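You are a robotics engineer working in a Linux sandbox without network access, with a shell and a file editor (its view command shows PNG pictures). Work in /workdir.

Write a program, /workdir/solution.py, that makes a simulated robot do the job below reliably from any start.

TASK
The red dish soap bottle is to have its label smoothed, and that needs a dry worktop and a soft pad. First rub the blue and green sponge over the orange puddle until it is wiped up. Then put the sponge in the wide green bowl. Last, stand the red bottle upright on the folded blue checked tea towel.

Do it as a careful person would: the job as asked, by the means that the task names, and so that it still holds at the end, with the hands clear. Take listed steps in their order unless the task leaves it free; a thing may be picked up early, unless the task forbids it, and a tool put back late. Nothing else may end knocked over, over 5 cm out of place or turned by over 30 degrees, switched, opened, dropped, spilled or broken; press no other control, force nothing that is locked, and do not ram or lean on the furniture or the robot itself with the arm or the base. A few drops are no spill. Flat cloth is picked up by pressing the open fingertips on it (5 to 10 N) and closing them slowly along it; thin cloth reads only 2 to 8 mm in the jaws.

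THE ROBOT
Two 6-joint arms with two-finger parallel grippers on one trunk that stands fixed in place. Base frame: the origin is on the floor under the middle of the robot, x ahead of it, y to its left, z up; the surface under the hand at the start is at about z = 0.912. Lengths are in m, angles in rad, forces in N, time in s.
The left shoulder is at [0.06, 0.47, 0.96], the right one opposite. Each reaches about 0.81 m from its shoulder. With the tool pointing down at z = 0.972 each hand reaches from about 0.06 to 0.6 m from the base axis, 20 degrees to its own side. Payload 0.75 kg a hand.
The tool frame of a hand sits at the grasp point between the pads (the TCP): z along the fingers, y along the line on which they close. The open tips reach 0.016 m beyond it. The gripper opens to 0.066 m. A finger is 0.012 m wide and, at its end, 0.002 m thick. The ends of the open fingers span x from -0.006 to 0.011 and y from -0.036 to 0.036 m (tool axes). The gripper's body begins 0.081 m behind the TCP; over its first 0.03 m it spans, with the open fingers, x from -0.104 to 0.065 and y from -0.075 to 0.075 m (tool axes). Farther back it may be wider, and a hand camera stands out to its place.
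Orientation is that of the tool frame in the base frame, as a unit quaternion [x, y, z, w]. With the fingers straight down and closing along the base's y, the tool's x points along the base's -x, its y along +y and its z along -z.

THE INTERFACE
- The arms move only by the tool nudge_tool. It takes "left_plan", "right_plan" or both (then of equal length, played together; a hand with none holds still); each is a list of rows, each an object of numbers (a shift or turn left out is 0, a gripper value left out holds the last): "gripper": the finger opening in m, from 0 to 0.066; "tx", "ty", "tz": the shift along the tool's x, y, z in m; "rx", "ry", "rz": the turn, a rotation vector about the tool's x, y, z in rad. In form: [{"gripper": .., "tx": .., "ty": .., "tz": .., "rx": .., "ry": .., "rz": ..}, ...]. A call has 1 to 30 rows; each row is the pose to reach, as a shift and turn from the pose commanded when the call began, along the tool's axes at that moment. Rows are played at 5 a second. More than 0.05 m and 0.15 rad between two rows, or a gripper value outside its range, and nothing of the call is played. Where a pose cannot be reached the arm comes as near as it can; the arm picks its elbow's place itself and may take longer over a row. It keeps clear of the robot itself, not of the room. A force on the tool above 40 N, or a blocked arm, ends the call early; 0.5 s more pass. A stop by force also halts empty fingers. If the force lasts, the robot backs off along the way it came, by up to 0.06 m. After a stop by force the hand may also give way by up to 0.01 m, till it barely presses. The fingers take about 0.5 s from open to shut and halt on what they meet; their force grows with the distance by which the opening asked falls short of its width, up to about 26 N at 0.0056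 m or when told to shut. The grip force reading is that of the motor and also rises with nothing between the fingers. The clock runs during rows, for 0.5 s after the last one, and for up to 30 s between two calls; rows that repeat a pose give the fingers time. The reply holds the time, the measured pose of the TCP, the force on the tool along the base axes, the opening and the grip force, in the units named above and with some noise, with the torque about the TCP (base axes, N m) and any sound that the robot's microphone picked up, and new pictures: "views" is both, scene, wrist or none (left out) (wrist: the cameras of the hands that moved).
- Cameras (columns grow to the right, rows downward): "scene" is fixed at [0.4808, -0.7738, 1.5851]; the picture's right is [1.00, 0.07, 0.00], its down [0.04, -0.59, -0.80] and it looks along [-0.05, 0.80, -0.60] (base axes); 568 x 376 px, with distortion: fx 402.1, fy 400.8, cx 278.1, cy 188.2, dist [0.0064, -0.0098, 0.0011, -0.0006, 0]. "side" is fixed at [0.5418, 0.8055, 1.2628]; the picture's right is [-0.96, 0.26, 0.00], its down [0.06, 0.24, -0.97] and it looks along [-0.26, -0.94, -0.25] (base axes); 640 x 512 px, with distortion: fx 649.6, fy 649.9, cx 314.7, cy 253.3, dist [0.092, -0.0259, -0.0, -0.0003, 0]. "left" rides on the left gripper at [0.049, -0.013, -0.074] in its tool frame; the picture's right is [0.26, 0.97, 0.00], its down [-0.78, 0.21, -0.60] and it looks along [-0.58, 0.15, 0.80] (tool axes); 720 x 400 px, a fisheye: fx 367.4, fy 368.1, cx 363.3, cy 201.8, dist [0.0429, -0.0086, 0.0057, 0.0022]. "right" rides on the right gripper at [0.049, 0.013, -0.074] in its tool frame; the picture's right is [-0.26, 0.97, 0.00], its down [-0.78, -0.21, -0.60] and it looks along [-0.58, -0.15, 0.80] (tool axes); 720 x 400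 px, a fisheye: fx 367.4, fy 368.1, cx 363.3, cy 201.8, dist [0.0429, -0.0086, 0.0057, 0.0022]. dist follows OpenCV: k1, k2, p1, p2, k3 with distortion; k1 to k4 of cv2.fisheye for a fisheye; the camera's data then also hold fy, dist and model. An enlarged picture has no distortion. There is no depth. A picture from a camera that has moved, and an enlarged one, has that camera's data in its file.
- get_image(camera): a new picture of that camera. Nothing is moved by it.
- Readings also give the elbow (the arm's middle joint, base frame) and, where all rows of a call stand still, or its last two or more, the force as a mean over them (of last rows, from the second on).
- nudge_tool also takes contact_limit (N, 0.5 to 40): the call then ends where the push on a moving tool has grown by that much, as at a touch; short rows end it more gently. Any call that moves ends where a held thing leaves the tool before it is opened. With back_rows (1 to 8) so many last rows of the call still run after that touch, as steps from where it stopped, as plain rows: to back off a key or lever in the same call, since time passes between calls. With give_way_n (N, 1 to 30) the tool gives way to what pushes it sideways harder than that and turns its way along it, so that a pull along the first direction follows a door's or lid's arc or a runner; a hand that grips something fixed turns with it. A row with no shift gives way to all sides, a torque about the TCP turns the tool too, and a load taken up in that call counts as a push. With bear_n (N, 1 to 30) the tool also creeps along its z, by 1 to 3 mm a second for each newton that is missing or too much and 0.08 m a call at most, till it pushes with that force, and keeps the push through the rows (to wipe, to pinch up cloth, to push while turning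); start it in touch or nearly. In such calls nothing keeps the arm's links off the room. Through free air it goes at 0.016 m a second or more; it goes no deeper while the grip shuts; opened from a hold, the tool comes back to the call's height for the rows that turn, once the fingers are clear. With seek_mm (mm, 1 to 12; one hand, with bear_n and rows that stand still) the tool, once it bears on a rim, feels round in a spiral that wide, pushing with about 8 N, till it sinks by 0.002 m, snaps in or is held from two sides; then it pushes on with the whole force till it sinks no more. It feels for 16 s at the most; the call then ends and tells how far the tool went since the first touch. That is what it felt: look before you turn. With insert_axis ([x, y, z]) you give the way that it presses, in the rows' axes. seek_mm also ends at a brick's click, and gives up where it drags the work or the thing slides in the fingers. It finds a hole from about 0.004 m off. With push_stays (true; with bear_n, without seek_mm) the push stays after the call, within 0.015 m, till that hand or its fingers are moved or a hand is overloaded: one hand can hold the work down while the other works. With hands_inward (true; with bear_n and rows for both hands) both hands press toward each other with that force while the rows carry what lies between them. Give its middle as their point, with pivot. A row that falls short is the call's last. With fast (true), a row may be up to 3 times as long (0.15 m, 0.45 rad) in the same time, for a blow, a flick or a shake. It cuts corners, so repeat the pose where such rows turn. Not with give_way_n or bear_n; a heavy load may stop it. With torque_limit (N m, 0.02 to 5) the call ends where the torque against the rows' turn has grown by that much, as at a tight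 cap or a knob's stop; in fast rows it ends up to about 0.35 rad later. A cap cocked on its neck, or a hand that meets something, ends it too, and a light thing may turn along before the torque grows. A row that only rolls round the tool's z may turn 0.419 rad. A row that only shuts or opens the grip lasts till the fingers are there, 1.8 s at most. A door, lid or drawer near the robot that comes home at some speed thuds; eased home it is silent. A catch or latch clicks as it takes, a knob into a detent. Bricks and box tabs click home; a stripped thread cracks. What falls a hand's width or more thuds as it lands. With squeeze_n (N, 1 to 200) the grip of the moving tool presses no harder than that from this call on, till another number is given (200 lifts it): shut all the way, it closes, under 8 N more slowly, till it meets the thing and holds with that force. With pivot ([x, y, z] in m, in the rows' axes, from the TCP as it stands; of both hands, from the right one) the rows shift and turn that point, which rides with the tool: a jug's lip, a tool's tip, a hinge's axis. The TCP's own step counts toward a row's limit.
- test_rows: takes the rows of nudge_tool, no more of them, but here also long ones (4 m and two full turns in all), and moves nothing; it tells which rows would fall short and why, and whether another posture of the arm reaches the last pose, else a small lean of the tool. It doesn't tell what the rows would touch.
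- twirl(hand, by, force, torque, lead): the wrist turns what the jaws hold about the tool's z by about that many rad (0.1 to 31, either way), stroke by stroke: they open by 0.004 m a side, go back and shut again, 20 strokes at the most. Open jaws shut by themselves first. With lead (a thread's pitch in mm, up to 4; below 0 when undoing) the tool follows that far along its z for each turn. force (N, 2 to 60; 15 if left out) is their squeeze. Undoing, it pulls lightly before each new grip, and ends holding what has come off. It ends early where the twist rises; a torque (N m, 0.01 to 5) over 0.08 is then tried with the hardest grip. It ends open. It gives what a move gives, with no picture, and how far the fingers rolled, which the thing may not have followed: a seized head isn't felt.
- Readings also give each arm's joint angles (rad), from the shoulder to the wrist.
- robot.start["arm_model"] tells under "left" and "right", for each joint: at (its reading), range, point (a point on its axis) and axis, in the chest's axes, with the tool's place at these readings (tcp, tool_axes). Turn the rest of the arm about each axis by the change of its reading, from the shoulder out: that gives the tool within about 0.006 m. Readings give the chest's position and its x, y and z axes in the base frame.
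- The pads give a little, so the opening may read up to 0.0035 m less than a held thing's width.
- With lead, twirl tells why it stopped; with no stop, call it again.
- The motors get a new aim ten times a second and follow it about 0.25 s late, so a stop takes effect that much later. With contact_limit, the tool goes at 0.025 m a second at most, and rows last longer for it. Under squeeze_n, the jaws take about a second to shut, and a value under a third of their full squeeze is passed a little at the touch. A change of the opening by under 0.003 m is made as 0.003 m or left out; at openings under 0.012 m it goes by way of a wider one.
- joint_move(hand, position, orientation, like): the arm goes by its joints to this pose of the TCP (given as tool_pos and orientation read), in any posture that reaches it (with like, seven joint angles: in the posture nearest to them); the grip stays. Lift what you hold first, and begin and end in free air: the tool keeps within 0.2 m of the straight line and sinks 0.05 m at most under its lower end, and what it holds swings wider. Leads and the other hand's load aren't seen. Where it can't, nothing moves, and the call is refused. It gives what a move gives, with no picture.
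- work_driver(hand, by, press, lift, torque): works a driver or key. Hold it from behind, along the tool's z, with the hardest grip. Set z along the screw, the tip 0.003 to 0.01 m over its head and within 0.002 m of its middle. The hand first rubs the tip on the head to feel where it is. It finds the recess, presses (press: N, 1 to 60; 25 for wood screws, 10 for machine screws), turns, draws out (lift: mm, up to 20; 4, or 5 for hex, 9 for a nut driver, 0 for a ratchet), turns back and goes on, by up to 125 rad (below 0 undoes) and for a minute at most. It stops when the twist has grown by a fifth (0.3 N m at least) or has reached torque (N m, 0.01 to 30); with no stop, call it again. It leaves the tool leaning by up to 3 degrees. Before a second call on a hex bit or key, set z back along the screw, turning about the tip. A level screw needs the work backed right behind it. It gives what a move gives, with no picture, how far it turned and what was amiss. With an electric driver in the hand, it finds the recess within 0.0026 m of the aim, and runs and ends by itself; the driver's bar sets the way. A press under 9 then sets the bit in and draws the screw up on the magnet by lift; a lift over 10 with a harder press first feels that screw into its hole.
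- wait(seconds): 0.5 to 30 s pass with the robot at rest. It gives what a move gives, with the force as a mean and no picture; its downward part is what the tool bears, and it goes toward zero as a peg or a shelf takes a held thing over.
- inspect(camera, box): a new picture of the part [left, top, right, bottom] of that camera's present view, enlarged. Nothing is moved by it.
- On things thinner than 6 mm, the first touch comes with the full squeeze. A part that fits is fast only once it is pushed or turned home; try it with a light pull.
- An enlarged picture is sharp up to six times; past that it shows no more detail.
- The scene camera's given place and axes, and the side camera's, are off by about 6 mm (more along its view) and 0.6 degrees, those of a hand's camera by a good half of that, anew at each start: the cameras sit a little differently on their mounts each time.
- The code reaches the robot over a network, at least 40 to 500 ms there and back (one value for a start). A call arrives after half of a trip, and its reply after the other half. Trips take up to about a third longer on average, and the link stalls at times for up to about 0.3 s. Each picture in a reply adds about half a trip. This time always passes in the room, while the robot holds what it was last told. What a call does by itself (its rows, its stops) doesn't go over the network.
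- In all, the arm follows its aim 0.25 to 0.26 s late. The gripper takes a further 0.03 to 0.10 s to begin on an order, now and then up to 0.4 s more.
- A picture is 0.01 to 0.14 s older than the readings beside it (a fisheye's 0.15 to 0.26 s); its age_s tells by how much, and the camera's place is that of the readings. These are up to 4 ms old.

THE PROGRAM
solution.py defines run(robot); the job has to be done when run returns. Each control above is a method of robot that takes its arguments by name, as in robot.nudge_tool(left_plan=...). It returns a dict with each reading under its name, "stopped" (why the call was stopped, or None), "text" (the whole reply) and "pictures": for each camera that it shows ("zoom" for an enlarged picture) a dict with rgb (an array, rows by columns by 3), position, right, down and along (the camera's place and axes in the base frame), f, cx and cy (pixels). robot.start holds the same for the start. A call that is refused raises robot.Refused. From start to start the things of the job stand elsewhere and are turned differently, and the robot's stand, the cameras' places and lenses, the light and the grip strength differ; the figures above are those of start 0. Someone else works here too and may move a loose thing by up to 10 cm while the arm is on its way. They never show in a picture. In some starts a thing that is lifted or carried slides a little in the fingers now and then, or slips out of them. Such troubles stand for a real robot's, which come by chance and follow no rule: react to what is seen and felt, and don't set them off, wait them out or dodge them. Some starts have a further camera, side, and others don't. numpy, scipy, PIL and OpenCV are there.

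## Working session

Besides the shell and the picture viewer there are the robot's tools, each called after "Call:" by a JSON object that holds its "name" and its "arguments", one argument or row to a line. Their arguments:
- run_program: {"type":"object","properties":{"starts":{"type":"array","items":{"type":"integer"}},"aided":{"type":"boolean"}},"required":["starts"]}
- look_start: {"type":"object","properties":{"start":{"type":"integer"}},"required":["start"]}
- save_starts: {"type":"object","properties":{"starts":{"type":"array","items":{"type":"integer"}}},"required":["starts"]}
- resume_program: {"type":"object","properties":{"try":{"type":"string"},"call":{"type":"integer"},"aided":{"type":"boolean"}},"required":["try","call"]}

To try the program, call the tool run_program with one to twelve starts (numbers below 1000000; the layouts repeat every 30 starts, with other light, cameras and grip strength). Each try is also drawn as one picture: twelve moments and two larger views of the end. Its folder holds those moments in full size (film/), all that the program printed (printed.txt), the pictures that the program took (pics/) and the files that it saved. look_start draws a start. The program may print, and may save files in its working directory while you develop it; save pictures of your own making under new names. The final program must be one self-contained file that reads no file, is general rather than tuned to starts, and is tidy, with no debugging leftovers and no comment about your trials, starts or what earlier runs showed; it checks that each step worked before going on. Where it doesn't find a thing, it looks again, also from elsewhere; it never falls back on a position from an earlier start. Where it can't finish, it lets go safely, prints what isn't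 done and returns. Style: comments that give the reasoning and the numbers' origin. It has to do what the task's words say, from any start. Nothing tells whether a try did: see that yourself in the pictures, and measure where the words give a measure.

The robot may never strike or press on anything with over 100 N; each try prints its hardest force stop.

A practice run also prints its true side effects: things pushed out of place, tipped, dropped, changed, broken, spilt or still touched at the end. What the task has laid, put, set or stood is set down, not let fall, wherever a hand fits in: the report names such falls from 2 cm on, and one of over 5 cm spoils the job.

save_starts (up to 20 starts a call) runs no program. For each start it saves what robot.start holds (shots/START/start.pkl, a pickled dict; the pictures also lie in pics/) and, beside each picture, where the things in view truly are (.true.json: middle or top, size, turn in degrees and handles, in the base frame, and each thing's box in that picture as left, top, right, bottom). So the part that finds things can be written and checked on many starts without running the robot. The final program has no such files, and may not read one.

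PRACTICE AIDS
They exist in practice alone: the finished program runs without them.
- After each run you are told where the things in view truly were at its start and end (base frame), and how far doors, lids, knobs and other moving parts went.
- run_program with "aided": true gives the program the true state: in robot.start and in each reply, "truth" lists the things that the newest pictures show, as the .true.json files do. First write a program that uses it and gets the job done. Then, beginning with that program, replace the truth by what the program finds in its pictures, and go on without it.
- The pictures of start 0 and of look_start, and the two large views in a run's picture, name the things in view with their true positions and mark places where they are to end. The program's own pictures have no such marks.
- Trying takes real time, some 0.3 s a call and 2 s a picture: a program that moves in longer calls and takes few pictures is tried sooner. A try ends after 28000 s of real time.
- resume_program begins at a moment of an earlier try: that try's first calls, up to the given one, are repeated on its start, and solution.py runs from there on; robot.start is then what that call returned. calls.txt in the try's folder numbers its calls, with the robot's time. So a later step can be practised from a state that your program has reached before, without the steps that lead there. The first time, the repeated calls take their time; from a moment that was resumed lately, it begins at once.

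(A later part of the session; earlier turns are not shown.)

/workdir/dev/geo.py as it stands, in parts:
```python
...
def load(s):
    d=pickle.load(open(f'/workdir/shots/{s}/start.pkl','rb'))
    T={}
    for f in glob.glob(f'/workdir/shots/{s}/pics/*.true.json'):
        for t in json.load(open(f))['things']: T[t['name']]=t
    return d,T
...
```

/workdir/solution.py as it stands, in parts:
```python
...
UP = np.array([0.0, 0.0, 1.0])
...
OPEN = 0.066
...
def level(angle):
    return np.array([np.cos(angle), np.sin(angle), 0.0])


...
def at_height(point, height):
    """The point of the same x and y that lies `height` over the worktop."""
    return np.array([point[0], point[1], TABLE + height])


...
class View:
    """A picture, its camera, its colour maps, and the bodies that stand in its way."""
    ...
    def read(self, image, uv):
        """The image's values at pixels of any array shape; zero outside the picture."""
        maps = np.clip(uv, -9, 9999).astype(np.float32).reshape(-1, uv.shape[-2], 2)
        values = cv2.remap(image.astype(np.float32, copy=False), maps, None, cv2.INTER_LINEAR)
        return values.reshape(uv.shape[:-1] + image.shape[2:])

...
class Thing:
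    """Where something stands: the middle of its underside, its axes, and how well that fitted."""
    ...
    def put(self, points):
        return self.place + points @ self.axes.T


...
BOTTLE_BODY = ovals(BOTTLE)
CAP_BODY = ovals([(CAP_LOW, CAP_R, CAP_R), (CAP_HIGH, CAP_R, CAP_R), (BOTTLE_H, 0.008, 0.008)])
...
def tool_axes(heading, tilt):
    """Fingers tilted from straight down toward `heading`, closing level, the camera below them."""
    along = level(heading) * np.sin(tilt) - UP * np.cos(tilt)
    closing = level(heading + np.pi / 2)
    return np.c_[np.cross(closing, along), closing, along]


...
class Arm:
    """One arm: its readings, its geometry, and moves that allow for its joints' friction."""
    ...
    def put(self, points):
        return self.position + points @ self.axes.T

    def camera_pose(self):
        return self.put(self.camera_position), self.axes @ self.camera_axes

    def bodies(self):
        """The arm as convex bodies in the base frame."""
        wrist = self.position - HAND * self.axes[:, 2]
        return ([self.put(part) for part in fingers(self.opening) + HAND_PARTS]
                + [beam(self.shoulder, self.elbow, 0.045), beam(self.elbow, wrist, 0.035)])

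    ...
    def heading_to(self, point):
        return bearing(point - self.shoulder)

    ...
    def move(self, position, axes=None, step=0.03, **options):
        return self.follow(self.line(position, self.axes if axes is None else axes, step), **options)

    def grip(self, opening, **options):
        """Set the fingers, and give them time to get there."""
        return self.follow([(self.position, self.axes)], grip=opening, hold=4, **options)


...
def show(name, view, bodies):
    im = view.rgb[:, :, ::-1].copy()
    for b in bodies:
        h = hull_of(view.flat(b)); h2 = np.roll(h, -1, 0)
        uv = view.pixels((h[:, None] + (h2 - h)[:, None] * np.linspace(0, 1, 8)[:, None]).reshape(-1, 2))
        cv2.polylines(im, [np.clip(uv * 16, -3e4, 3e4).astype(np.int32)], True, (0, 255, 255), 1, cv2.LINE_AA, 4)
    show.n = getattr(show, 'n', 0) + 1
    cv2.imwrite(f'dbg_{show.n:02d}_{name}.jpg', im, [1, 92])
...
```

```bash
cd /workdir && cat dev/src/c_arm.py dev/src/z_debug.py dev/exp2.py
```

```text
# ---------------------------------------------------------------------------------------------
# The arms
# ---------------------------------------------------------------------------------------------
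def tool_axes(heading, tilt):
    """Fingers tilted from straight down toward `heading`, closing level, the camera below them."""
    along = level(heading) * np.sin(tilt) - UP * np.cos(tilt)
    closing = level(heading + np.pi / 2)
    return np.c_[np.cross(closing, along), closing, along]


def box(xs, ys, zs):
    return np.array([[x, y, z] for x in xs for y in ys for z in zs])


def beam(a, b, radius):
    across = unit(np.cross(b - a, [0.01, 0.0, 1.0]))
    third = unit(np.cross(b - a, across))
    return np.array([end + radius * (i * across + j * third) for end in (a, b) for i in (-1, 1) for j in (-1, 1)])


# The corners of a finger's end and the slopes of its edges per metre back from it, in tool axes
# with y counted outward from the pad: the camera side, the far side, and the outer edge.
TIP_NEAR, TIP_FAR = np.array([0.0078, 0.0, 0.016]), np.array([-0.0025, 0.0, 0.016])
EDGE_NEAR, EDGE_FAR = np.array([0.172, 0.131, -1.0]), np.array([-0.364, 0.101, -1.0])
EDGE_OUTER = np.array([0.172, 0.535, -1.0])
FINGER = np.vstack([TIP_NEAR, TIP_FAR, TIP_NEAR + [0, 0.002, 0], TIP_FAR + [0, 0.002, 0],
                    TIP_NEAR + 0.066 * EDGE_NEAR, TIP_FAR + 0.066 * EDGE_FAR,
                    box([-0.02, 0.02], [0.039], [-0.05]), box([-0.02, 0.02], [0.008, 0.036], [-0.075])])
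# The rail, the motor block with the wrist, the mount on the far side, and the camera.
HAND_PARTS = [box([-0.025, 0.025], [-0.075, 0.075], [-0.075, -0.10]), box([-0.04, 0.025], [-0.03, 0.03], [-0.10, -0.22]),
              box([-0.11, -0.04], [-0.028, 0.028], [-0.085, -0.135]), box([0.025, 0.066], [-0.028, 0.028], [-0.066, -0.092])]


def fingers(opening):
    return [(FINGER + [0, opening / 2, 0]) * [1, side, 1] for side in (-1, 1)]


def hand_points(opening):
    """Points spread over the hand, in tool axes, for clearances."""
    blends = np.linspace(0, 1, 7)[:, None, None, None]
    points = np.vstack([(blends * part[:, None] + (1 - blends) * part[None]).reshape(-1, 3)
                        for part in fingers(opening) + HAND_PARTS])
    return points[np.unique(np.round(points / 0.008), axis=0, return_index=True)[1]]


def camera_offset(view):
    """How far a hand's camera sits from its given place, from the open fingers' edges in `view`.

    `view` has its pose in tool axes. The mount differs by some millimetres from start to start,
    which is as much as the play between the sponge and the open fingers.
    """
    edges = [(TIP_NEAR, TIP_FAR, 2), (TIP_FAR, TIP_FAR + 0.036 * EDGE_FAR, 5),
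             (TIP_NEAR + [0, 0.001, 0], TIP_NEAR + [0, 0.001, 0] + 0.036 * EDGE_OUTER, 5),
             (TIP_NEAR + 0.008 * EDGE_NEAR, TIP_NEAR + 0.04 * EDGE_NEAR, 3)]
    points, ways = [], []
    for side in (-1, 1):
        for start, end, pieces in edges:
            t = (np.arange(8 * pieces)[:, None] + 0.5) / (8 * pieces)
            points.append((start + (end - start) * t + [0, OPEN / 2, 0]) * [1, side, 1])
            ways.append(np.tile((end - start) * [1, side, 1], (len(t), 1)))
    points, ways = np.vstack(points), np.vstack(ways)
    tangent = unit(view.project(points + 0.01 * ways) - view.project(points))
    offset = np.zeros(3)
    for blur, span, steps in ((2.0, 0.011, 23), (1.2, 0.0015, 9), (1.2, 0.0004, 5)):
        image = cv2.GaussianBlur(np.log(view.rgb.astype(np.float32) + 12), (0, 0), blur)
        tries = offset + box(*[np.linspace(-span, span, steps)] * 3)
        uv = view.project((points - tries[:, None]).reshape(-1, 3)).reshape(len(tries), -1, 2)
        slope = (view.read(cv2.Sobel(image, cv2.CV_32F, 0, 1, scale=blur / 8), uv) * tangent[:, :1]
                 - view.read(cv2.Sobel(image, cv2.CV_32F, 1, 0, scale=blur / 8), uv) * tangent[:, 1:])
        # Averaging along short pieces cancels the worktop's speckle; strong edges are capped.
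        strength = np.linalg.norm(slope.reshape(len(tries), -1, 8, 3).mean(axis=2), axis=2)
        offset = tries[(strength / (strength + 0.12)).mean(axis=1).argmax()]
    return offset


class Arm:
    """One arm: its readings, its geometry, and moves that allow for its joints' friction."""

    # A moving waist, shoulder or elbow trails its command by about this much (rad). Taken a
    # little short of the measured 0.003, 0.014 and 0.011, so that corrections don't overshoot.
    FRICTION = np.array([0.002, 0.011, 0.0085])
    # The wrist stays 1 cm short of the stretched arm, and away from the waist's axis.
    FAR, NEAR = UPPER_ARM + FOREARM - 0.010, 0.10

    def __init__(self, robot, side):
        self.robot, self.side, self.shoulder = robot, side, SHOULDER[side]
        self.lag = np.zeros(3)
        self.update(robot.start)
        picture = robot.start["pictures"][side]
        position, axes = View.given_pose(picture)
        position, self.camera_axes = (position - self.position) @ self.axes, self.axes.T @ axes
        self.camera_position = position + camera_offset(View(picture, (position, self.camera_axes)))

    def update(self, reply):
        self.position = np.array(reply[self.side + "_tool_pos"], float)
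        self.axes = Rotation.from_quat(reply[self.side + "_orientation"]).as_matrix()
        self.opening = reply[self.side + "_gripper_width"]
        self.force = np.array(reply[self.side + "_wrist_force"], float)
        self.elbow = np.array(reply[self.side + "_elbow"], float)

    def put(self, points):
        return self.position + points @ self.axes.T

    def camera_pose(self):
        return self.put(self.camera_position), self.axes @ self.camera_axes

    def bodies(self):
        """The arm as convex bodies in the base frame."""
        wrist = self.position - HAND * self.axes[:, 2]
        return ([self.put(part) for part in fingers(self.opening) + HAND_PARTS]
                + [beam(self.shoulder, self.elbow, 0.045), beam(self.elbow, wrist, 0.035)])

    def joints(self, position, axes):
        """Waist, shoulder and elbow angles for a tool pose, with the elbow up."""
        w = position - HAND * axes[:, 2] - self.shoulder
        bend = np.arccos(np.clip((w @ w - UPPER_ARM ** 2 - FOREARM ** 2) / (2 * UPPER_ARM * FOREARM), -1, 1))
        dip = -np.arctan2(w[2], np.hypot(w[0], w[1])) - np.arctan2(FOREARM * np.sin(bend), UPPER_ARM + FOREARM * np.cos(bend))
        return np.array([bearing(w), dip, bend])

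    def shifted(self, position, axes, change):
        """Where a tool pose goes if waist, shoulder and elbow turn by `change`."""
        def links(q):
            upper, fore = turn("z", q[0]) @ turn("y", q[1]), turn("z", q[0]) @ turn("y", q[1] + q[2])
            return UPPER_ARM * upper[:, 0] + FOREARM * fore[:, 0], fore

        q = self.joints(position, axes)
        (wrist, fore), (new_wrist, new_fore) = links(q), links(q + change)
        new_axes = new_fore @ fore.T @ axes
        return position + new_wrist - wrist + HAND * (new_axes - axes)[:, 2], new_axes

    def reaches(self, position, axes, spare=0.0):
        w = position - HAND * axes[:, 2] - self.shoulder
        return np.linalg.norm(w) < self.FAR - spare and np.hypot(w[0], w[1]) > self.NEAR

    def heading_to(self, point):
        return bearing(point - self.shoulder)

    def line(self, position, axes, step=0.03, start=None):
        """Poses along the straight way to a pose, `step` m or 0.11 rad apart at most."""
        p0, a0 = start or (self.position, self.axes)
        spin = to_vector(a0.T @ axes)
        count = int(max(1, np.ceil(np.linalg.norm(position - p0) / step), np.ceil(np.linalg.norm(spin) / 0.11)))
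        return [(p0 + (position - p0) * k / count, a0 @ from_vector(spin * k / count)) for k in range(1, count + 1)]

    def follow(self, poses, grip=None, hold=0, **options):
        """Run through tool poses, as they are to be read; returns why it stopped early, or None.

        Rows count from the commanded pose, which leads the reading by the joints' lag. Each row
        leads by the lag that the joints will have on their way to it.
        """
        poses = list(poses) + [poses[-1]] * hold
        for first in range(0, len(poses), 30):
            start_q, start_lag = self.joints(self.position, self.axes), self.lag
            origin, origin_axes = self.shifted(self.position, self.axes, self.lag)
            rows, q, lag = [], start_q, self.lag
            for position, axes in poses[first:first + 30]:
                change = self.joints(position, axes) - q
                # A joint that is to turn by less than one count of its encoder is left alone.
                moves = abs(change) > 0.0015
                lag, q = np.where(moves, np.sign(change) * self.FRICTION, lag), q + change * moves
                aim, aim_axes = self.shifted(position, axes, lag)
                values = [*(aim - origin) @ origin_axes, *to_vector(origin_axes.T @ aim_axes)]
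                rows.append(dict(zip(("tx", "ty", "tz", "rx", "ry", "rz"), map(float, values))))
            if grip is not None:
                rows[0]["gripper"] = grip
            reply = self.robot.nudge_tool(**{self.side + "_plan": rows}, **options)
            self.update(reply)
            trace(self, reply, poses[first:first + 30][-1], options)  #D
            # A joint that didn't budge has used up less of its dead band than was meant.
            turned = self.joints(self.position, self.axes) - start_q
            stuck = abs(turned) < 0.002
            self.lag = np.where(stuck, np.clip(lag + q - start_q - turned, -self.FRICTION, self.FRICTION), lag)
            if reply["stopped"]:
                return reply["stopped"]
        return None

    def move(self, position, axes=None, step=0.03, **options):
        return self.follow(self.line(position, self.axes if axes is None else axes, step), **options)

    def grip(self, opening, **options):
        """Set the fingers, and give them time to get there."""
        return self.follow([(self.position, self.axes)], grip=opening, hold=4, **options)


VERBOSE = False
np.set_printoptions(precision=4, suppress=True, linewidth=220)
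def trace(arm, reply, goal, options):
    e = arm.position - goal[0]
    print(f"  [{reply['time']:.1f} {arm.side[0]}] p {arm.position} err {(e*1000).round(1)} rot {np.degrees(to_vector(arm.axes @ goal[1].T)).round(1)} F {arm.force} w {arm.opening} g {reply[arm.side+'_grasp_force']} q {np.round(reply[arm.side+'_joint angles'],2)[[0,1,3,4,5,6]]} {reply['stopped'] or ''} {options or ''}")
    extra = [l for l in reply['text'].split('\n') if not l.startswith(('left', 'right', 'time', 'chest'))]
    if extra: print('     ', ' | '.join(extra)[:300])
def show(name, view, bodies):
    im = view.rgb[:, :, ::-1].copy()
    for b in bodies:
        h = hull_of(view.flat(b)); h2 = np.roll(h, -1, 0)
        uv = view.pixels((h[:, None] + (h2 - h)[:, None] * np.linspace(0, 1, 8)[:, None]).reshape(-1, 2))
        cv2.polylines(im, [np.clip(uv * 16, -3e4, 3e4).astype(np.int32)], True, (0, 255, 255), 1, cv2.LINE_AA, 4)
    show.n = getattr(show, 'n', 0) + 1
    cv2.imwrite(f'dbg_{show.n:02d}_{name}.jpg', im, [1, 92])
def tell(name, t):
    print(name, None if t is None else f'{t.place} yaw {np.degrees(t.yaw):.1f} lean {np.degrees(t.lean).round(1)} fit {t.fit:.2f}')


def wrist(robot, arm):
    v = View(robot.get_image(camera=arm.side)['pictures'][arm.side], arm.camera_pose())
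    v.screens = arm.bodies()[:2]
    return v
def run(robot):
    r = Arm(robot, 'right'); l = Arm(robot, 'left'); print(r.camera_position, l.camera_position)
    v = View(robot.start['pictures']['scene']); bowl = find_bowl(v); sp = find_sponge(v, bowl); pud = find_puddle(v).mean(0); tell('sponge', sp)
    if level(sp.yaw) @ (sp.place - r.shoulder) < 0: sp = Thing(sp.place, sp.yaw + np.pi)
    h = l.heading_to(pud); l.move(at_height(pud, 0.21) - 0.25 * level(h), tool_axes(h, 0.25))
    tilt = np.radians(28)
    def goal(sp, back):
        A = sp.axes @ tool_axes(0, tilt); return sp.put(np.array([-0.3 * max(0, back - 0.032), 0, 0.027])) - back * A[:, 2], A
    for k, back in enumerate([0.12, 0.07, 0.045, 0.034, 0.034]):
        r.move(*goal(sp, back), hold=2); v = wrist(robot, r)
        if k == 0:
            s2 = find_sponge(v, None); tell('coarse', s2); sp = Thing(s2.place, s2.yaw + np.pi * (np.cos(s2.yaw - sp.yaw) < 0))
        sp = refine_sponge(v, sp); tell(f'back {back}', sp); print('   in tool', (sp.put(np.array([0, 0, .027])) - r.position) @ r.axes)
        show('sp', v, [sp.put(PAD_BODY), sp.put(SPONGE_BODY)] + v.screens)
    r.move(*goal(sp, 0), step=0.008, hold=2); v = wrist(robot, r); sp = refine_sponge(v, sp); tell('in', sp); show('in', v, [sp.put(PAD_BODY), sp.put(SPONGE_BODY)])
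    print('   in tool', (sp.put(np.array([0, 0, .027])) - r.position) @ r.axes)
    for w in (0.062, 0.058, 0.054, 0.050, 0.045):
        r.grip(w)
    v = wrist(robot, r); show('grip', v, [sp.put(PAD_BODY), sp.put(SPONGE_BODY)])
    z0 = r.position[2]
    r.move(r.position + 0.03 * UP, step=0.01, hold=2, views='both')
    h = r.heading_to(pud); A = tool_axes(h, tilt)
    r.move(np.r_[pud[:2], z0 + 0.03] - 0.09 * level(h), A, hold=2, views='both'); robot.get_image(camera='left')
    r.move(np.r_[pud[:2], z0 + 0.01] - 0.06 * level(h), A)
    down = [float(x) for x in -UP @ A]
    r.follow([(r.position, r.axes)], hold=9, bear_n=4, insert_axis=down, views='both'); robot.get_image(camera='left')
    z = r.position[2]
    r.move(np.r_[pud[:2], z], A, step=0.01, bear_n=4, insert_axis=down, views='both'); robot.get_image(camera='left')
    r.move(np.r_[pud[:2], r.position[2]] - 0.09 * level(h), A, step=0.01, bear_n=4, insert_axis=down, views='both'); robot.get_image(camera='left')
    r.move(r.position + 0.03 * UP, step=0.01, hold=2, views='both'); robot.get_image(camera='left')
```

```bash
cd /workdir && cat runs/004_start0/printed.txt | cut -c1-420; ls runs/004_start0 runs/004_start0/pics; cat dev/geo.py dev/t6.py dev/t8.py dev/mont.py; nproc; free -g
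```

```text
[ 0.0532  0.0155 -0.0776] [ 0.0453 -0.0159 -0.0721]
sponge [ 0.2767 -0.3228  0.912 ] yaw 74.6 lean [0. 0.] fit 1.00
  [4.2 l] p [0.2276 0.1646 1.1195] err [ 0.1  0.9 -2.5] rot [ 0.8 -0.   0.5] F [  5.2 -12.7   8.8] w 0.0659 g 0.1 q [ 1.07 -0.18  1.59 -0.01  1.49  0.01]  
  [8.1 r] p [ 0.2533 -0.4033  1.0447] err [-1.4 -0.8 -0.3] rot [ 0.5  0.  -0.2] F [-0.9  3.   4.8] w 0.0659 g 0.0 q [-0.15 -0.63  2.26  0.5   1.47 -1.49]  
coarse [ 0.2926 -0.2895  0.912 ] yaw 66.8 lean [0. 0.] fit 0.47
back 0.12 [ 0.2835 -0.3141  0.926 ] yaw 73.9 lean [ 2.2 -1.4] fit 1.00
   in tool [-0.0379 -0.0051  0.1249]
  [10.6 r] p [ 0.2668 -0.3605  1.0129] err [-2.3 -0.5  0.1] rot [0.1 0.2 0.3] F [-1.1 -2.7  6.9] w 0.0659 g 0.0 q [ 0.07 -0.58  2.35  0.53  1.22 -1.37]  
back 0.07 [ 0.2819 -0.3147  0.9241] yaw 73.7 lean [ 2.  -1.1] fit 0.96
   in tool [-0.0093 -0.0013  0.0772]
  [12.9 r] p [ 0.2739 -0.3405  0.9889] err [ 0.2  0.5 -0.9] rot [0.2 0.3 0.1] F [-0.7 -3.   6.2] w 0.0659 g 0.0 q [ 0.18 -0.52  2.39  0.53  1.08 -1.32]  
back 0.045 [ 0.2811 -0.315   0.9222] yaw 73.4 lean [ 2.2 -0.6] fit 0.99
   in tool [-0.0019  0.0003  0.0471]
  [15.0 r] p [ 0.2764 -0.3333  0.9788] err [ 0.7 -0.2  0.3] rot [-0.3 -0.3  0.1] F [ 1.  -2.8  7.1] w 0.0659 g 0.0 q [ 0.22 -0.5   2.41  0.54  1.02 -1.3 ]  
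back 0.034 [ 0.2809 -0.3151  0.9214] yaw 73.2 lean [ 2.2 -0.7] fit 0.99
   in tool [-0.      0.001   0.0352]
  [17.2 r] p [ 0.2757 -0.3334  0.9773] err [ 0.2 -0.3 -0.4] rot [-0.   0.1 -0.1] F [-0.5  1.1  7.8] w 0.0659 g 0.0 q [ 0.21 -0.5   2.42  0.54  1.02 -1.3 ]  
back 0.034 [ 0.2808 -0.3153  0.9213] yaw 73.3 lean [ 2.2 -0.5] fit 0.98
   in tool [-0.0008  0.0002  0.034 ]
  [20.0 r] p [ 0.2809 -0.3164  0.9479] err [ 0.3 -0.1 -0.4] rot [-0.   0.  -0.4] F [ 0.5 -2.3  8.2] w 0.0659 g 0.1 q [ 0.29 -0.41  2.46  0.58  0.87 -1.31]  
in [ 0.2805 -0.316   0.9194] yaw 73.4 lean [ 2.2 -0.4] fit 0.97
   in tool [0.0015 0.0003 0.0009]
  [27.4 r] p [ 0.2802 -0.3163  0.9469] err [-0.7  0.1 -1. ] rot [-0.1  0.1  0.5] F [-1.1 -1.6  3. ] w 0.0624 g 1.5 q [ 0.29 -0.41  2.46  0.58  0.87 -1.32]  
  [29.5 r] p [ 0.2801 -0.3163  0.9468] err [-0.1  0.  -0.1] rot [-0.2  0.  -0.1] F [-3.4 -2.5  1.4] w 0.0563 g 2.8 q [ 0.29 -0.41  2.46  0.58  0.87 -1.32]  
  [31.4 r] p [ 0.2804 -0.3158  0.9472] err [0.3 0.5 0.4] rot [ 0.4 -0.1 -0. ] F [-3.4  0.5  3.2] w 0.0538 g 2.9 q [ 0.29 -0.41  2.46  0.58  0.87 -1.32]  
  [33.0 r] p [ 0.2804 -0.3155  0.947 ] err [ 0.   0.3 -0.2] rot [ 0.1 -0.1  0.2] F [-1.3  0.   1.3] w 0.0499 g 4.5 q [ 0.29 -0.41  2.46  0.59  0.87 -1.33] stopped in row 2 (right hand): the held thing left the tool; the commanded pose is now the measured one 
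      stopped in row 2 (right hand): the held thing left the tool; the commanded pose is now the measured one
  [34.2 r] p [ 0.2805 -0.3158  0.9469] err [ 0.1 -0.3 -0.1] rot [-0.2  0.  -0. ] F [-2.3 -0.8 -1. ] w 0.0442 g 5.2 q [ 0.29 -0.41  2.46  0.59  0.87 -1.33] stopped in row 2 (right hand): the held thing left the tool; the commanded pose is now the measured one 
      stopped in row 2 (right hand): the held thing left the tool; the commanded pose is now the measured one
  [36.9 r] p [ 0.2823 -0.3152  0.9803] err [1.8 0.6 3.4] rot [-0.  -0.8  0.1] F [  3.    1.5 -10.5] w 0.0438 g 4.7 q [ 0.29 -0.47  2.39  0.53  0.97 -1.24]  {'views': 'both'}
  [39.9 r] p [ 0.2966 -0.1306  0.9763] err [ 0.4 -1.  -0.6] rot [-0.4 -0.4 -0. ] F [ -6.9 -12.9  -3.3] w 0.0438 g 5.0 q [ 0.97 -0.06  2.01 -0.01  0.71  0.01]  {'views': 'both'}
  [42.2 r] p [ 0.3121 -0.1062  0.9567] err [-1.2 -1.2 -0.2] rot [-0.4  0.4 -0. ] F [ -8.5 -11.   -0.8] w 0.0438 g 5.4 q [ 0.96  0.06  1.93  0.    0.67 -0.  ]  
  [45.0 r] p [ 0.3165 -0.1016  0.9452] err [  4.4   4.6 -11.5] rot [ 1.2 -0.7 -0.2] F [ 1.2  2.5 10.1] w 0.0442 g 5.2 q [ 0.96  0.08  1.95  0.01  0.6  -0.  ]  {'bear_n': 4, 'insert_axis': [0.46947156278589075, 0.0, 0.882947592858927], 'views': 'both'}
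  [48.0 r] p [ 0.3461 -0.0576  0.9349] err [ -1.4  -1.9 -10.3] rot [ 0.5 -0.2 -0.1] F [-10.2 -16.3   8.2] w 0.0442 g 6.2 q [ 0.96  0.26  1.74  0.    0.64 -0.  ]  {'bear_n': 4, 'insert_axis': [0.46947156278589075, 0.0, 0.882947592858927], 'views': 'both'}
  [51.7 r] p [ 0.2989 -0.1255  0.9342] err [ 2.7  4.1 -0.7] rot [ 0.8 -0.3 -0.1] F [10.9 16.  11.1] w 0.0442 g 6.1 q [ 0.96  0.01  2.08  0.    0.55 -0.  ]  {'bear_n': 4, 'insert_axis': [0.46947156278589075, 0.0, 0.882947592858927], 'views': 'both'}
  [54.7 r] p [ 0.295  -0.13    0.9471] err [ -3.9  -4.5 -17.1] rot [-2.6  1.5  0.3] F [  1.3   0.9 -10.6] w 0.0442 g 5.5 q [ 0.96 -0.01  2.04  0.    0.66 -0.  ]  {'views': 'both'}
runs/004_start0:
calls.txt
dbg_01_sp.jpg
dbg_02_sp.jpg
dbg_03_sp.jpg
dbg_04_sp.jpg
dbg_05_sp.jpg
dbg_06_in.jpg
dbg_07_grip.jpg
film
film.png
pics
printed.txt
solution.py

runs/004_start0/pics:
000_left.json
000_left.png
000_right.json
000_right.png
000_scene.json
000_scene.png
000_side.json
000_side.png
004_right.json
004_right.png
006_right.json
006_right.png
008_right.json
008_right.png
011_right.json
011_right.png
013_right.json
013_right.png
016_right.json
016_right.png
024_right.json
024_right.png
025_right.json
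025_right.png
025_scene.json
025_scene.png
026_right.json
026_right.png
026_scene.json
026_scene.png
027_left.json
027_left.png
029_right.json
029_right.png
029_scene.json
029_scene.png
030_left.json
030_left.png
031_right.json
031_right.png
031_scene.json
031_scene.png
032_left.json
032_left.png
033_right.json
033_right.png
033_scene.json
033_scene.png
034_left.json
034_left.png
035_right.json
035_right.png
035_scene.json
035_scene.png
036_left.json
036_left.png
import pickle,json,glob,numpy as np,cv2
from scipy.spatial.transform import Rotation as Rot
def load(s):
    d=pickle.load(open(f'/workdir/shots/{s}/start.pkl','rb'))
    T={}
    for f in glob.glob(f'/workdir/shots/{s}/pics/*.true.json'):
        for t in json.load(open(f))['things']: T[t['name']]=t
    return d,T
class Cam:
    def __init__(s,p):
        s.rgb=p.get('rgb'); s.pos=np.array(p['position'],float)
        s.R=np.array([p['right'],p['down'],p['along']],float).T
        u,_,vt=np.linalg.svd(s.R); s.R=u@vt
        s.K=np.array([[p['f'],0,p['cx']],[0,p.get('fy',p['f']),p['cy']],[0,0,1.]])
        s.dist=np.array(p.get('dist',[0]*5),float); s.fish=p.get('model')=='fisheye'
    def project(s,P):
        Q=(np.atleast_2d(P)-s.pos)@s.R
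        if s.fish:
            r=np.hypot(Q[:,0],Q[:,1]); th=np.arctan2(r,Q[:,2]); k=s.dist
            d=th*(1+k[0]*th**2+k[1]*th**4+k[2]*th**6+k[3]*th**8)
            xy=Q[:,:2]*(d/np.maximum(r,1e-9))[:,None]
        else:
            x,y=Q[:,0]/Q[:,2],Q[:,1]/Q[:,2]; k1,k2,p1,p2,k3=s.dist; r2=x*x+y*y
            g=1+k1*r2+k2*r2**2+k3*r2**3
            xy=np.c_[x*g+2*p1*x*y+p2*(r2+2*x*x),y*g+p1*(r2+2*y*y)+2*p2*x*y]
        return xy*[s.K[0,0],s.K[1,1]]+s.K[:2,2]
    def rays(s,uv):
        uv=np.atleast_2d(np.asarray(uv,float)).reshape(-1,1,2)
        xy=(cv2.fisheye.undistortPoints(uv,s.K,s.dist) if s.fish else cv2.undistortPoints(uv,s.K,s.dist)).reshape(-1,2)
        v=np.c_[xy,np.ones(len(xy))]; return (v/np.linalg.norm(v,axis=1)[:,None])@s.R.T
    def onplane(s,uv,z):
        r=s.rays(uv); return s.pos+r*((z-s.pos[2])/r[:,2])[:,None]
def ortho(c,z=0.912,x0=0.15,x1=0.95,y0=-0.7,y1=0.55,res=0.002):
    xs=np.arange(x1,x0,-res); ys=np.arange(y1,y0,-res)
    X,Y=np.meshgrid(xs,ys,indexing='ij'); P=np.c_[X.ravel(),Y.ravel(),np.full(X.size,z)]
    uv=c.project(P).astype(np.float32).reshape(X.shape+(2,))
    return cv2.remap(c.rgb,uv[...,0],uv[...,1],cv2.INTER_LINEAR)
import sys,time; sys.path.insert(0,'dev')
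from geo import load
VERBOSE=False
exec(open('dev/src/a_geometry.py').read()+open('dev/src/b_vision.py').read())
np.set_printoptions(precision=3,suppress=True,linewidth=200)
def wrap(a): return (np.degrees(a)+90)%180-90
cn=sys.argv[1]
for s in range(40):
    d,T=load(s); t0=time.time(); v=View(d['pictures'][cn]); o=f'{s:2d}'
    bowl=find_bowl(v); sp=find_sponge(v,bowl); tw=find_towel(v); bt=find_bottle(v); pd=find_puddle(v)
    c=np.array(T['block sponge']['corners']); L=max([c[1]-c[0],c[2]-c[1]],key=lambda v:np.linalg.norm(v[:2]))
    for n,th,yaw in [('pasta bowl',bowl,0),('block sponge',sp,bearing(L)),('tea towel',tw,np.pi/2),('dish soap squeeze bottle',bt,np.radians(T['dish soap squeeze bottle']['yaw']))]:
        if th is None: o+=' | '+n[-6:]+' NONE        '; continue
        e=(th.place-T[n]['centre'])[:2]*1000; o+=f' | {e[0]:4.0f} {e[1]:4.0f} {wrap(th.yaw-yaw):3.0f}d {th.fit:.2f}'
    o+=' | '+('NONE' if pd is None else f"{((pd.mean(0)[:2]-T['pasta bowl']['centre'][:2]-[-.2,.15])*1000).round()} {len(pd)}")
    print(o,round(time.time()-t0,1))
import sys,json; sys.path.insert(0,'/workdir')
import solution as S
from solution import *
def pic(f):
    p=json.load(open(f+'.json')); p['rgb']=cv2.imread(f+'.png')[:,:,::-1].copy(); return p
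if __name__=='__main__':
    V=[]; base=pic('runs/004_start0/pics/000_right')
    class R0: start=__import__('pickle').load(open('shots/0/start.pkl','rb'))
    arm=Arm(R0,'right'); p,A=View.given_pose(base); given=(p-arm.position)@arm.axes
    for n,g in zip(('004','006','008','011','013','016'),[(.2835,-.3141,.926),(.2819,-.3147,.9241),(.2811,-.315,.9222),(.2809,-.3151,.9214),(.2808,-.3153,.9213),(.2805,-.316,.9194)]):
        P=pic(f'runs/004_start0/pics/{n}_right'); p,A=View.given_pose(P); T=A@arm.camera_axes.T
        v=View(P,(p+T@(arm.camera_position-given),A)); s=refine_sponge(v,Thing(g,np.radians(73.4),lean=np.radians([2.2,-.6])))
        V.append((v,[edge_points(v,b,f,5,c,150)[0] for b,f,c in sponge_parts(v,s)]))
    def res(x):
        L,W,r,t,H=x[:5]; out=[]
        for i,(v,E) in enumerate(V):
            s=Thing(x[5:8]+x[11+3*i:14+3*i],x[8],lean=x[9:11])
            for z,e in zip((t,H),E):
                out+=list(367*beyond_hull(hull_of(v.flat(s.put(np.vstack([rounded_rectangle(L,W,r,0),rounded_rectangle(L,W,r,-z)])))),e))
        return np.r_[out,x[11:]/.0003]
    r=least_squares(res,[.092,.062,.008,.005,.03,.281,-.315,.95,1.28,.03,0]+[0]*18,loss='soft_l1',x_scale=[.001]*8+[.01]*3+[.001]*18)
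    print(r.x[:8],np.degrees(r.x[8:11]),(r.x[11:]*1000).round(1),abs(res(r.x)).mean())
import sys,cv2,numpy as np,glob
def mont(files,cols=3,w=560,out='/workdir/dev/b.png'):
    ims=[]
    for f in files:
        im=cv2.imread(f); h=int(w*400/720); k=min(w/im.shape[1],h/im.shape[0]); im=cv2.resize(im,None,fx=k,fy=k,interpolation=cv2.INTER_AREA)
        c=np.zeros((h,w,3),np.uint8); c[:im.shape[0],:im.shape[1]]=im[:h,:w]
        cv2.putText(c,'/'.join(f.split('/')[1:])[-34:],(3,h-6),0,0.45,(0,255,255),1); ims.append(c)
    while len(ims)%cols: ims.append(np.zeros_like(ims[0]))
    cv2.imwrite(out,np.vstack([np.hstack(ims[i:i+cols]) for i in range(0,len(ims),cols)]))
if __name__=='__main__':
    mont([f for a in sys.argv[3:] for f in sorted(glob.glob(a))],int(sys.argv[1]),int(sys.argv[2]))
2
               total        used        free      shared  buff/cache   available
Mem:               3           0           3           0           0           3
Swap:              0           0           0
```

View /workdir/runs/004_start0/film.png

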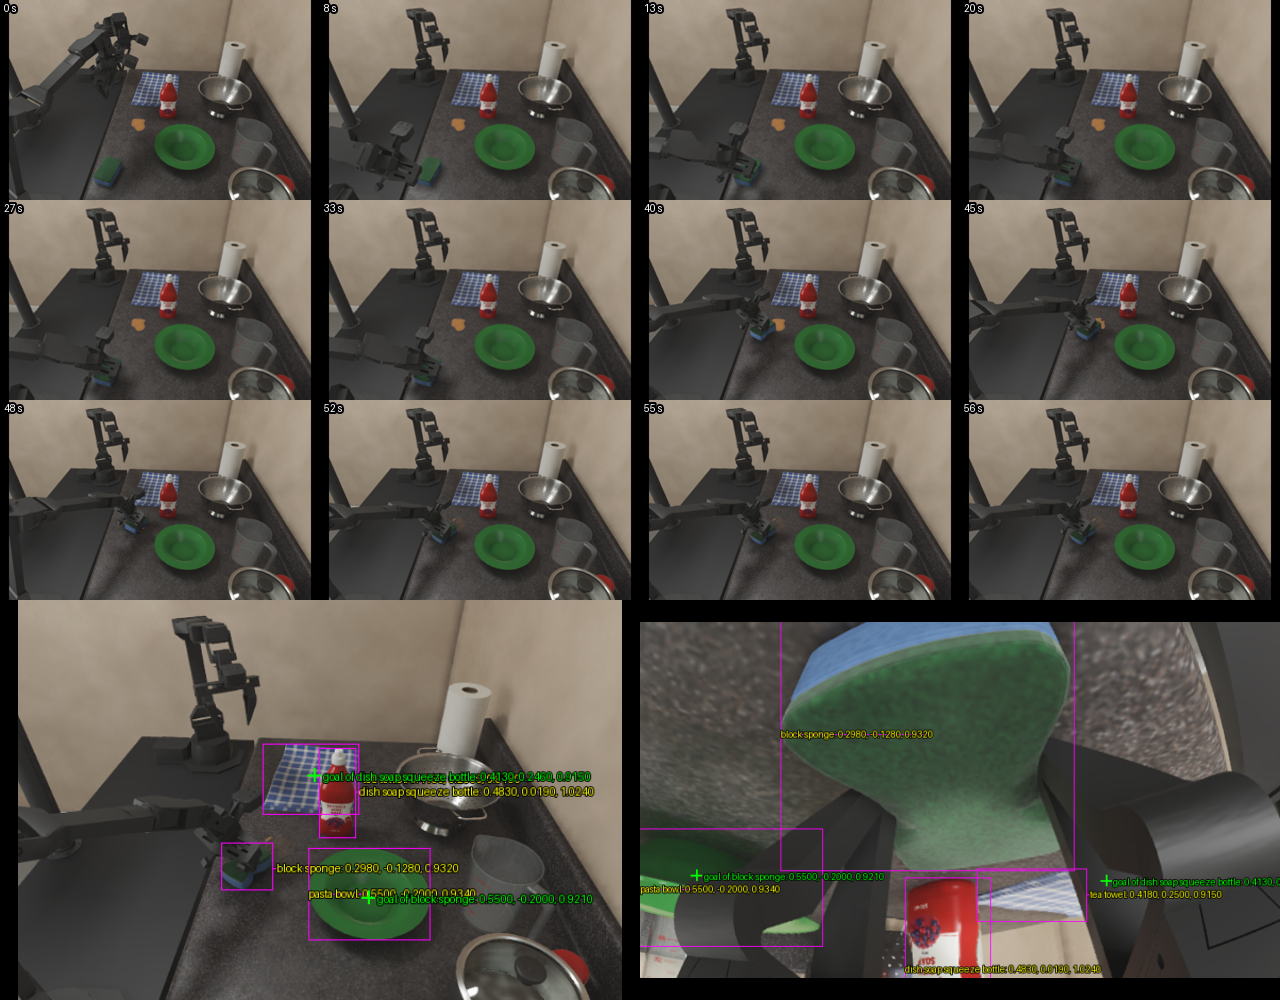

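```bash
cd /workdir && python3 - <<'E'
import pickle,numpy as np,json
d=pickle.load(open('shots/0/start.pkl','rb'))
for s in ('left','right'):
    m=d['arm_model'][s]
    print(s, json.dumps(m)[:1200])
print(open('shots/0/pics/000_scene.true.json').read()[:1500].replace('\n',' ').replace('  ',''))
E
cat > dev/exp3.py <<'E'


def wrist(robot, arm):
    v = View(robot.get_image(camera=arm.side)['pictures'][arm.side], arm.camera_pose())
    v.screens = arm.bodies()[:2]
    return v
def true(reply, name):
    t = reply['truth']; t = t['things'] if isinstance(t, dict) else t
    return [x for x in t if name in x['name']][0]
def run(robot):
    r = Arm(robot, 'right'); l = Arm(robot, 'left'); print(r.camera_position, l.camera_position)
    def truth():
        t = true(robot.get_image(camera='side'), 'soap'); print('   TRUE', {k: v for k, v in t.items() if k not in ('box', 'name')})
    b = true(robot.start, 'soap'); print(b); B = at_height(b['centre'], 0.202)
    T = at_height(true(robot.start, 'towel')['centre'], 0.202)
    r.move(at_height(r.shoulder + 0.27 * level(0.7), 0.22), tool_axes(0.7, 0.25))
    h = l.heading_to(B); A = tool_axes(h, np.radians(58))
    for back in (0.2, 0.12, 0.07, 0.035, 0.0):
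        l.move(B - back * level(h) + 0.25 * back * UP, A, step=0.02, hold=2); v = wrist(robot, l)
        np.save(f'pose_{back}.npy', np.c_[v.position, v.axes])
        show('b', v, [Thing(at_height(B, 0), np.radians(b['yaw'])).put(x) for x in (BOTTLE_BODY, CAP_BODY)])
    truth()
    l.grip(0.0); wrist(robot, l); truth()
    l.move(B + 0.02 * UP, A, step=0.007, hold=2); wrist(robot, l); truth()
    l.move(B + 0.02 * UP, A, step=0.007, hold=2); truth()
    h2 = l.heading_to(T); A2 = tool_axes(h2, np.radians(58))
    l.move((B + T) / 2 + 0.02 * UP, tool_axes(l.heading_to((B + T) / 2), np.radians(58)), step=0.015, hold=2); truth()
    l.move(T + 0.02 * UP, A2, step=0.015, hold=2); wrist(robot, l); truth()
    for k in range(7):
        l.move(l.position - 0.004 * UP, A2, step=0.002, hold=3); truth() if k % 2 else 0
    l.grip(OPEN); truth(); wrist(robot, l)
    l.move(l.position - 0.08 * level(h2) + 0.03 * UP, step=0.015, hold=2); wrist(robot, l); truth()
E
cat dev/src/a_*.py dev/src/b_*.py dev/src/c_*.py dev/src/z_*.py dev/exp3.py > solution.py
```

```text
left {"at": [1.05819, 0.45379, 0.0, 0.62134, 0.0, 2.07834, 1.0561], "range": [[-3.05433, 3.05433], [-1.81514, 1.22173], [0.0, 0.0], [0.03491, 3.10669], [-3.05433, 3.05433], [-1.8326, 2.19911], [-3.05433, 3.05433]], "point": [[0.06, 0.47, -0.0481], [0.06, 0.47, 0.0], [0.06, 0.47, 0.0], [0.1508, 0.3088, 0.2435], [0.237, 0.1554, 0.3387], [0.2802, 0.0788, 0.3862], [0.2796, 0.0799, 0.2815]], "axis": [[0.0, 0.0, -1.0], [0.8715, 0.4905, 0.0], [0.0, 0.0, 0.0], [0.8715, 0.4905, 0.0], [-0.4314, 0.7665, -0.4757], [0.8715, 0.4904, 0.0], [0.0058, -0.0103, 0.9999]], "slides": [false, false, false, false, false, false, false], "tcp": [0.2791, 0.0808, 0.1865], "tool_axes": [[-1.0, 0.0013, 0.005], [0.0014, 0.9999, 0.0103], [-0.005, 0.0103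, -0.9999]]}
right {"at": [1.03899, 0.2056, 0.0, 1.00618, 0.00559, 1.94028, 1.03725], "range": [[-3.05433, 3.05433], [-1.81514, 1.22173], [0.0, 0.0], [0.03491, 3.10669], [-3.05433, 3.05433], [-1.8326, 2.19911], [-3.05433, 3.05433]], "point": [[0.06, -0.47, -0.048], [0.06, -0.47, 0.0], [0.06, -0.47, 0.0], [0.1206, -0.367, 0.2815], [0.2156, -0.2056, 0.3518], [0.263, -0.1249, 0.387], [0.262, -0.1256, 0.2822]], "axis": [[0.0, 0.0, 1.0], [-0.8619, 0.5071, 0.0], [0.0, 0.0, 0.0], [-0.8619, 0.5071, 0.0], [0.4748, 0.8069, 0.3514], [-0.8629, 0.5054, 0.0052], [-0.0098, -0.0063, -0.9999]], "slides": [false, false, false, false, false, false, false], "tcp": [0.2612, -0.1262, 0.1872], "tool_axes": [[-1.0, -0.0029, 0.009], [-0.003, 1.0, -0.0063], [-0.009, -0.0063, -0.9999]]}
{"time_s": 0.0, "things": [{"name": "block sponge", "centre": [0.28, -0.316, 0.928], "corners": [[0.321, -0.281, 0.941], [0.263, -0.265, 0.915], [0.239, -0.351, 0.915], [0.297, -0.367, 0.915]], "top_z": 0.944, "box": [158, 293, 213, 351]}, {"name": "pasta bowl", "centre": [0.55, -0.2, 0.934], "size": [0.23, 0.226, 0.045], "yaw": -90.0, "tilt": 0, "foot_top_z": [0.912, 0.957], "box": [273, 233, 387, 319]}, {"name": "dish soap squeeze bottle", "centre": [0.483, 0.019, 1.024], "size": [0.078, 0.05, 0.225], "yaw": -1.0, "tilt": 0, "foot_top_z": [0.912, 1.137], "box": [283, 139, 317, 223]}, {"name": "tea towel", "centre": [0.418, 0.25, 0.915], "corners": [[0.547, 0.407, 0.913], [0.319, 0.422, 0.914], [0.293, 0.092, 0.913], [0.524, 0.08, 0.913]], "top_z": 0.928, "own_corners": [[0.293, 0.092, 0.913], [0.298, 0.093, 0.915], [0.297, 0.1, 0.916], [0.297, 0.105, 0.918]], "lies_open": 0.26, "box": [230, 135, 320, 201]}, {"name": "top left unit drawer", "centre": [0.506, 0.17, 0.776], "handles": [[0.203, 0.17, 0.796]], "moves":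 "slides", "axis": [-1.0, 0.0, 0.0], "now": 0.0, "shut_open": [0.0, 0.6]}]}
```

Call:
{"name": "run_program", "arguments": {
  "starts": [0],
  "aided": true
}}

```text
start 0: the program ran to its end; ended at 59 s after 41 calls; force stops 0; side effects: tea towel was pushed out of place; block sponge was laid on the spill, not wiped over it; picture: runs/005_start0/film.png
truly, at the start (base frame, m): block sponge middle [0.28, -0.316, 0.928]; pasta bowl middle [0.55, -0.2, 0.934], turned -90.0 degrees; dish soap squeeze bottle middle [0.483, 0.019, 1.024], turned -1.0 degrees; tea towel middle [0.418, 0.25, 0.915], its own corners [[0.293, 0.092, 0.913], [0.298, 0.093, 0.915], [0.297, 0.1, 0.916], [0.297, 0.105, 0.918]], 26% lying open; top left unit drawer middle [0.506, 0.17, 0.776], slid to 0.0 (shut 0.0, open 0.6)
truly, at the end (base frame, m): block sponge middle [0.28, -0.316, 0.928]; pasta bowl middle [0.55, -0.2, 0.934], turned -90.0 degrees; dish soap squeeze bottle middle [0.424, 0.249, 1.027], turned 14.0 degrees; tea towel middle [0.4, 0.31, 0.915], its own corners [[0.286, 0.144, 0.913], [0.291, 0.145, 0.915], [0.29, 0.152, 0.916], [0.291, 0.157, 0.918]], 26% lying open; tumbler middle [0.39, -0.54, 0.958], turned -90.0 degrees; top left unit drawer middle [0.506, 0.17, 0.776], slid to 0.0 (shut 0.0, open 0.6); flask cup middle [0.53, -0.64, 1.144], turned -90.0 degrees; vacuum flask middle [0.53, -0.64, 1.038], turned -90.0 degrees
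truly, parts that move: top left unit drawer slides from 0 (shut) to 600 (open) mm: 0 at the start, 0 to 0 on the way, 0 at the end
1] F [ 14.  -14.4  -0.4] w 0.0298 g 26.0 q [ 0.7  -0.03  1.7   0.02  0.48 -0.02]  
   TRUE {'centre': [0.452, 0.133, 1.033], 'size': [0.078, 0.05, 0.225], 'yaw': 5.0, 'tilt': 1, 'foot_top_z': [0.92, 1.146]}
  [33.2 l] p [0.4172 0.252  1.1362] err [-0.8  2.   2.2] rot [-1.1 -0.3 -0. ] F [12.9 -8.8 -1. ] w 0.0298 g 25.6 q [ 0.54 -0.37  2.01  0.03  0.47 -0.02]  
   TRUE {'centre': [0.419, 0.249, 1.047], 'size': [0.078, 0.05, 0.225], 'yaw': 14.0, 'tilt': 3, 'foot_top_z': [0.932, 1.161]}
  [36.5 l] p [0.4162 0.2521 1.134 ] err [-1.   0.1  1.8] rot [-0.2 -0.4  0.1] F [ 1.6 -0.3 -1.4] w 0.0298 g 26.0 q [ 0.55 -0.37  2.01 -0.    0.48  0.  ]  
  [38.6 l] p [0.4155 0.253  1.1323] err [-0.7  0.9  2.3] rot [ 0.1 -0.1  0.2] F [-1.  -0.5 -1.7] w 0.0298 g 25.8 q [ 0.55 -0.37  2.02 -0.01  0.48  0.  ]  
   TRUE {'centre': [0.418, 0.251, 1.042], 'size': [0.078, 0.05, 0.225], 'yaw': 14.0, 'tilt': 2, 'foot_top_z': [0.928, 1.157]}
  [41.2 l] p [0.4153 0.2531 1.1282] err [-0.2  0.1 -0.1] rot [0.3 0.1 0.3] F [-2.2 -0.6  2.5] w 0.0298 g 26.0 q [ 0.55 -0.36  2.03 -0.    0.47  0.  ]  
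  [43.3 l] p [0.4152 0.253  1.1232] err [-0.1 -0.1 -1. ] rot [-0.3  0.1 -0.3] F [-0.4 -0.6  2.3] w 0.0298 g 26.3 q [ 0.54 -0.36  2.04  0.04  0.45 -0.04]  
   TRUE {'centre': [0.417, 0.251, 1.034], 'size': [0.078, 0.05, 0.225], 'yaw': 14.0, 'tilt': 2, 'foot_top_z': [0.919, 1.148]}
  [46.0 l] p [0.4155 0.2527 1.12  ] err [ 0.3 -0.3  0.8] rot [ 0.1 -0.1 -0.2] F [-0.8  0.3  2.7] w 0.0298 g 25.8 q [ 0.55 -0.36  2.05  0.02  0.44 -0.02]  
  [48.1 l] p [0.4157 0.2532 1.1176] err [0.2 0.5 1.6] rot [ 0.  -0.1  0.3] F [-0.2  2.7  4.2] w 0.0298 g 25.9 q [ 0.55 -0.36  2.06 -0.01  0.43  0.01]  
   TRUE {'centre': [0.417, 0.251, 1.028], 'size': [0.078, 0.05, 0.225], 'yaw': 14.0, 'tilt': 2, 'foot_top_z': [0.914, 1.142]}
  [50.8 l] p [0.4168 0.253  1.1173] err [ 1.1 -0.2  3.7] rot [-0.4 -0.6  0.1] F [ 1.4 -2.2  6.8] w 0.0298 g 26.1 q [ 0.55 -0.36  2.07  0.    0.41 -0.  ]  
  [53.7 l] p [0.4171 0.2535 1.1172] err [ 0.3  0.5 -0.1] rot [ 0.1 -0.1  0.2] F [1.6 0.8 2.3] w 0.0659 g 0.1 q [ 0.55 -0.36  2.07 -0.    0.41  0.  ]  
   TRUE {'centre': [0.424, 0.249, 1.027], 'size': [0.078, 0.05, 0.225], 'yaw': 14.0, 'tilt': 0, 'foot_top_z': [0.915, 1.14]}
  [57.4 l] p [0.3489 0.2955 1.1494] err [-0.   0.1  2.2] rot [-0.7 -0.4 -0.6] F [ 9.8 -6.8  3.5] w 0.0659 g 0.1 q [ 0.53 -0.65  2.17  0.04  0.59 -0.05]  
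   TRUE {'centre': [0.424, 0.249, 1.027], 'size': [0.078, 0.05, 0.225], 'yaw': 14.0, 'tilt': 0, 'foot_top_z': [0.915, 1.14]}
```

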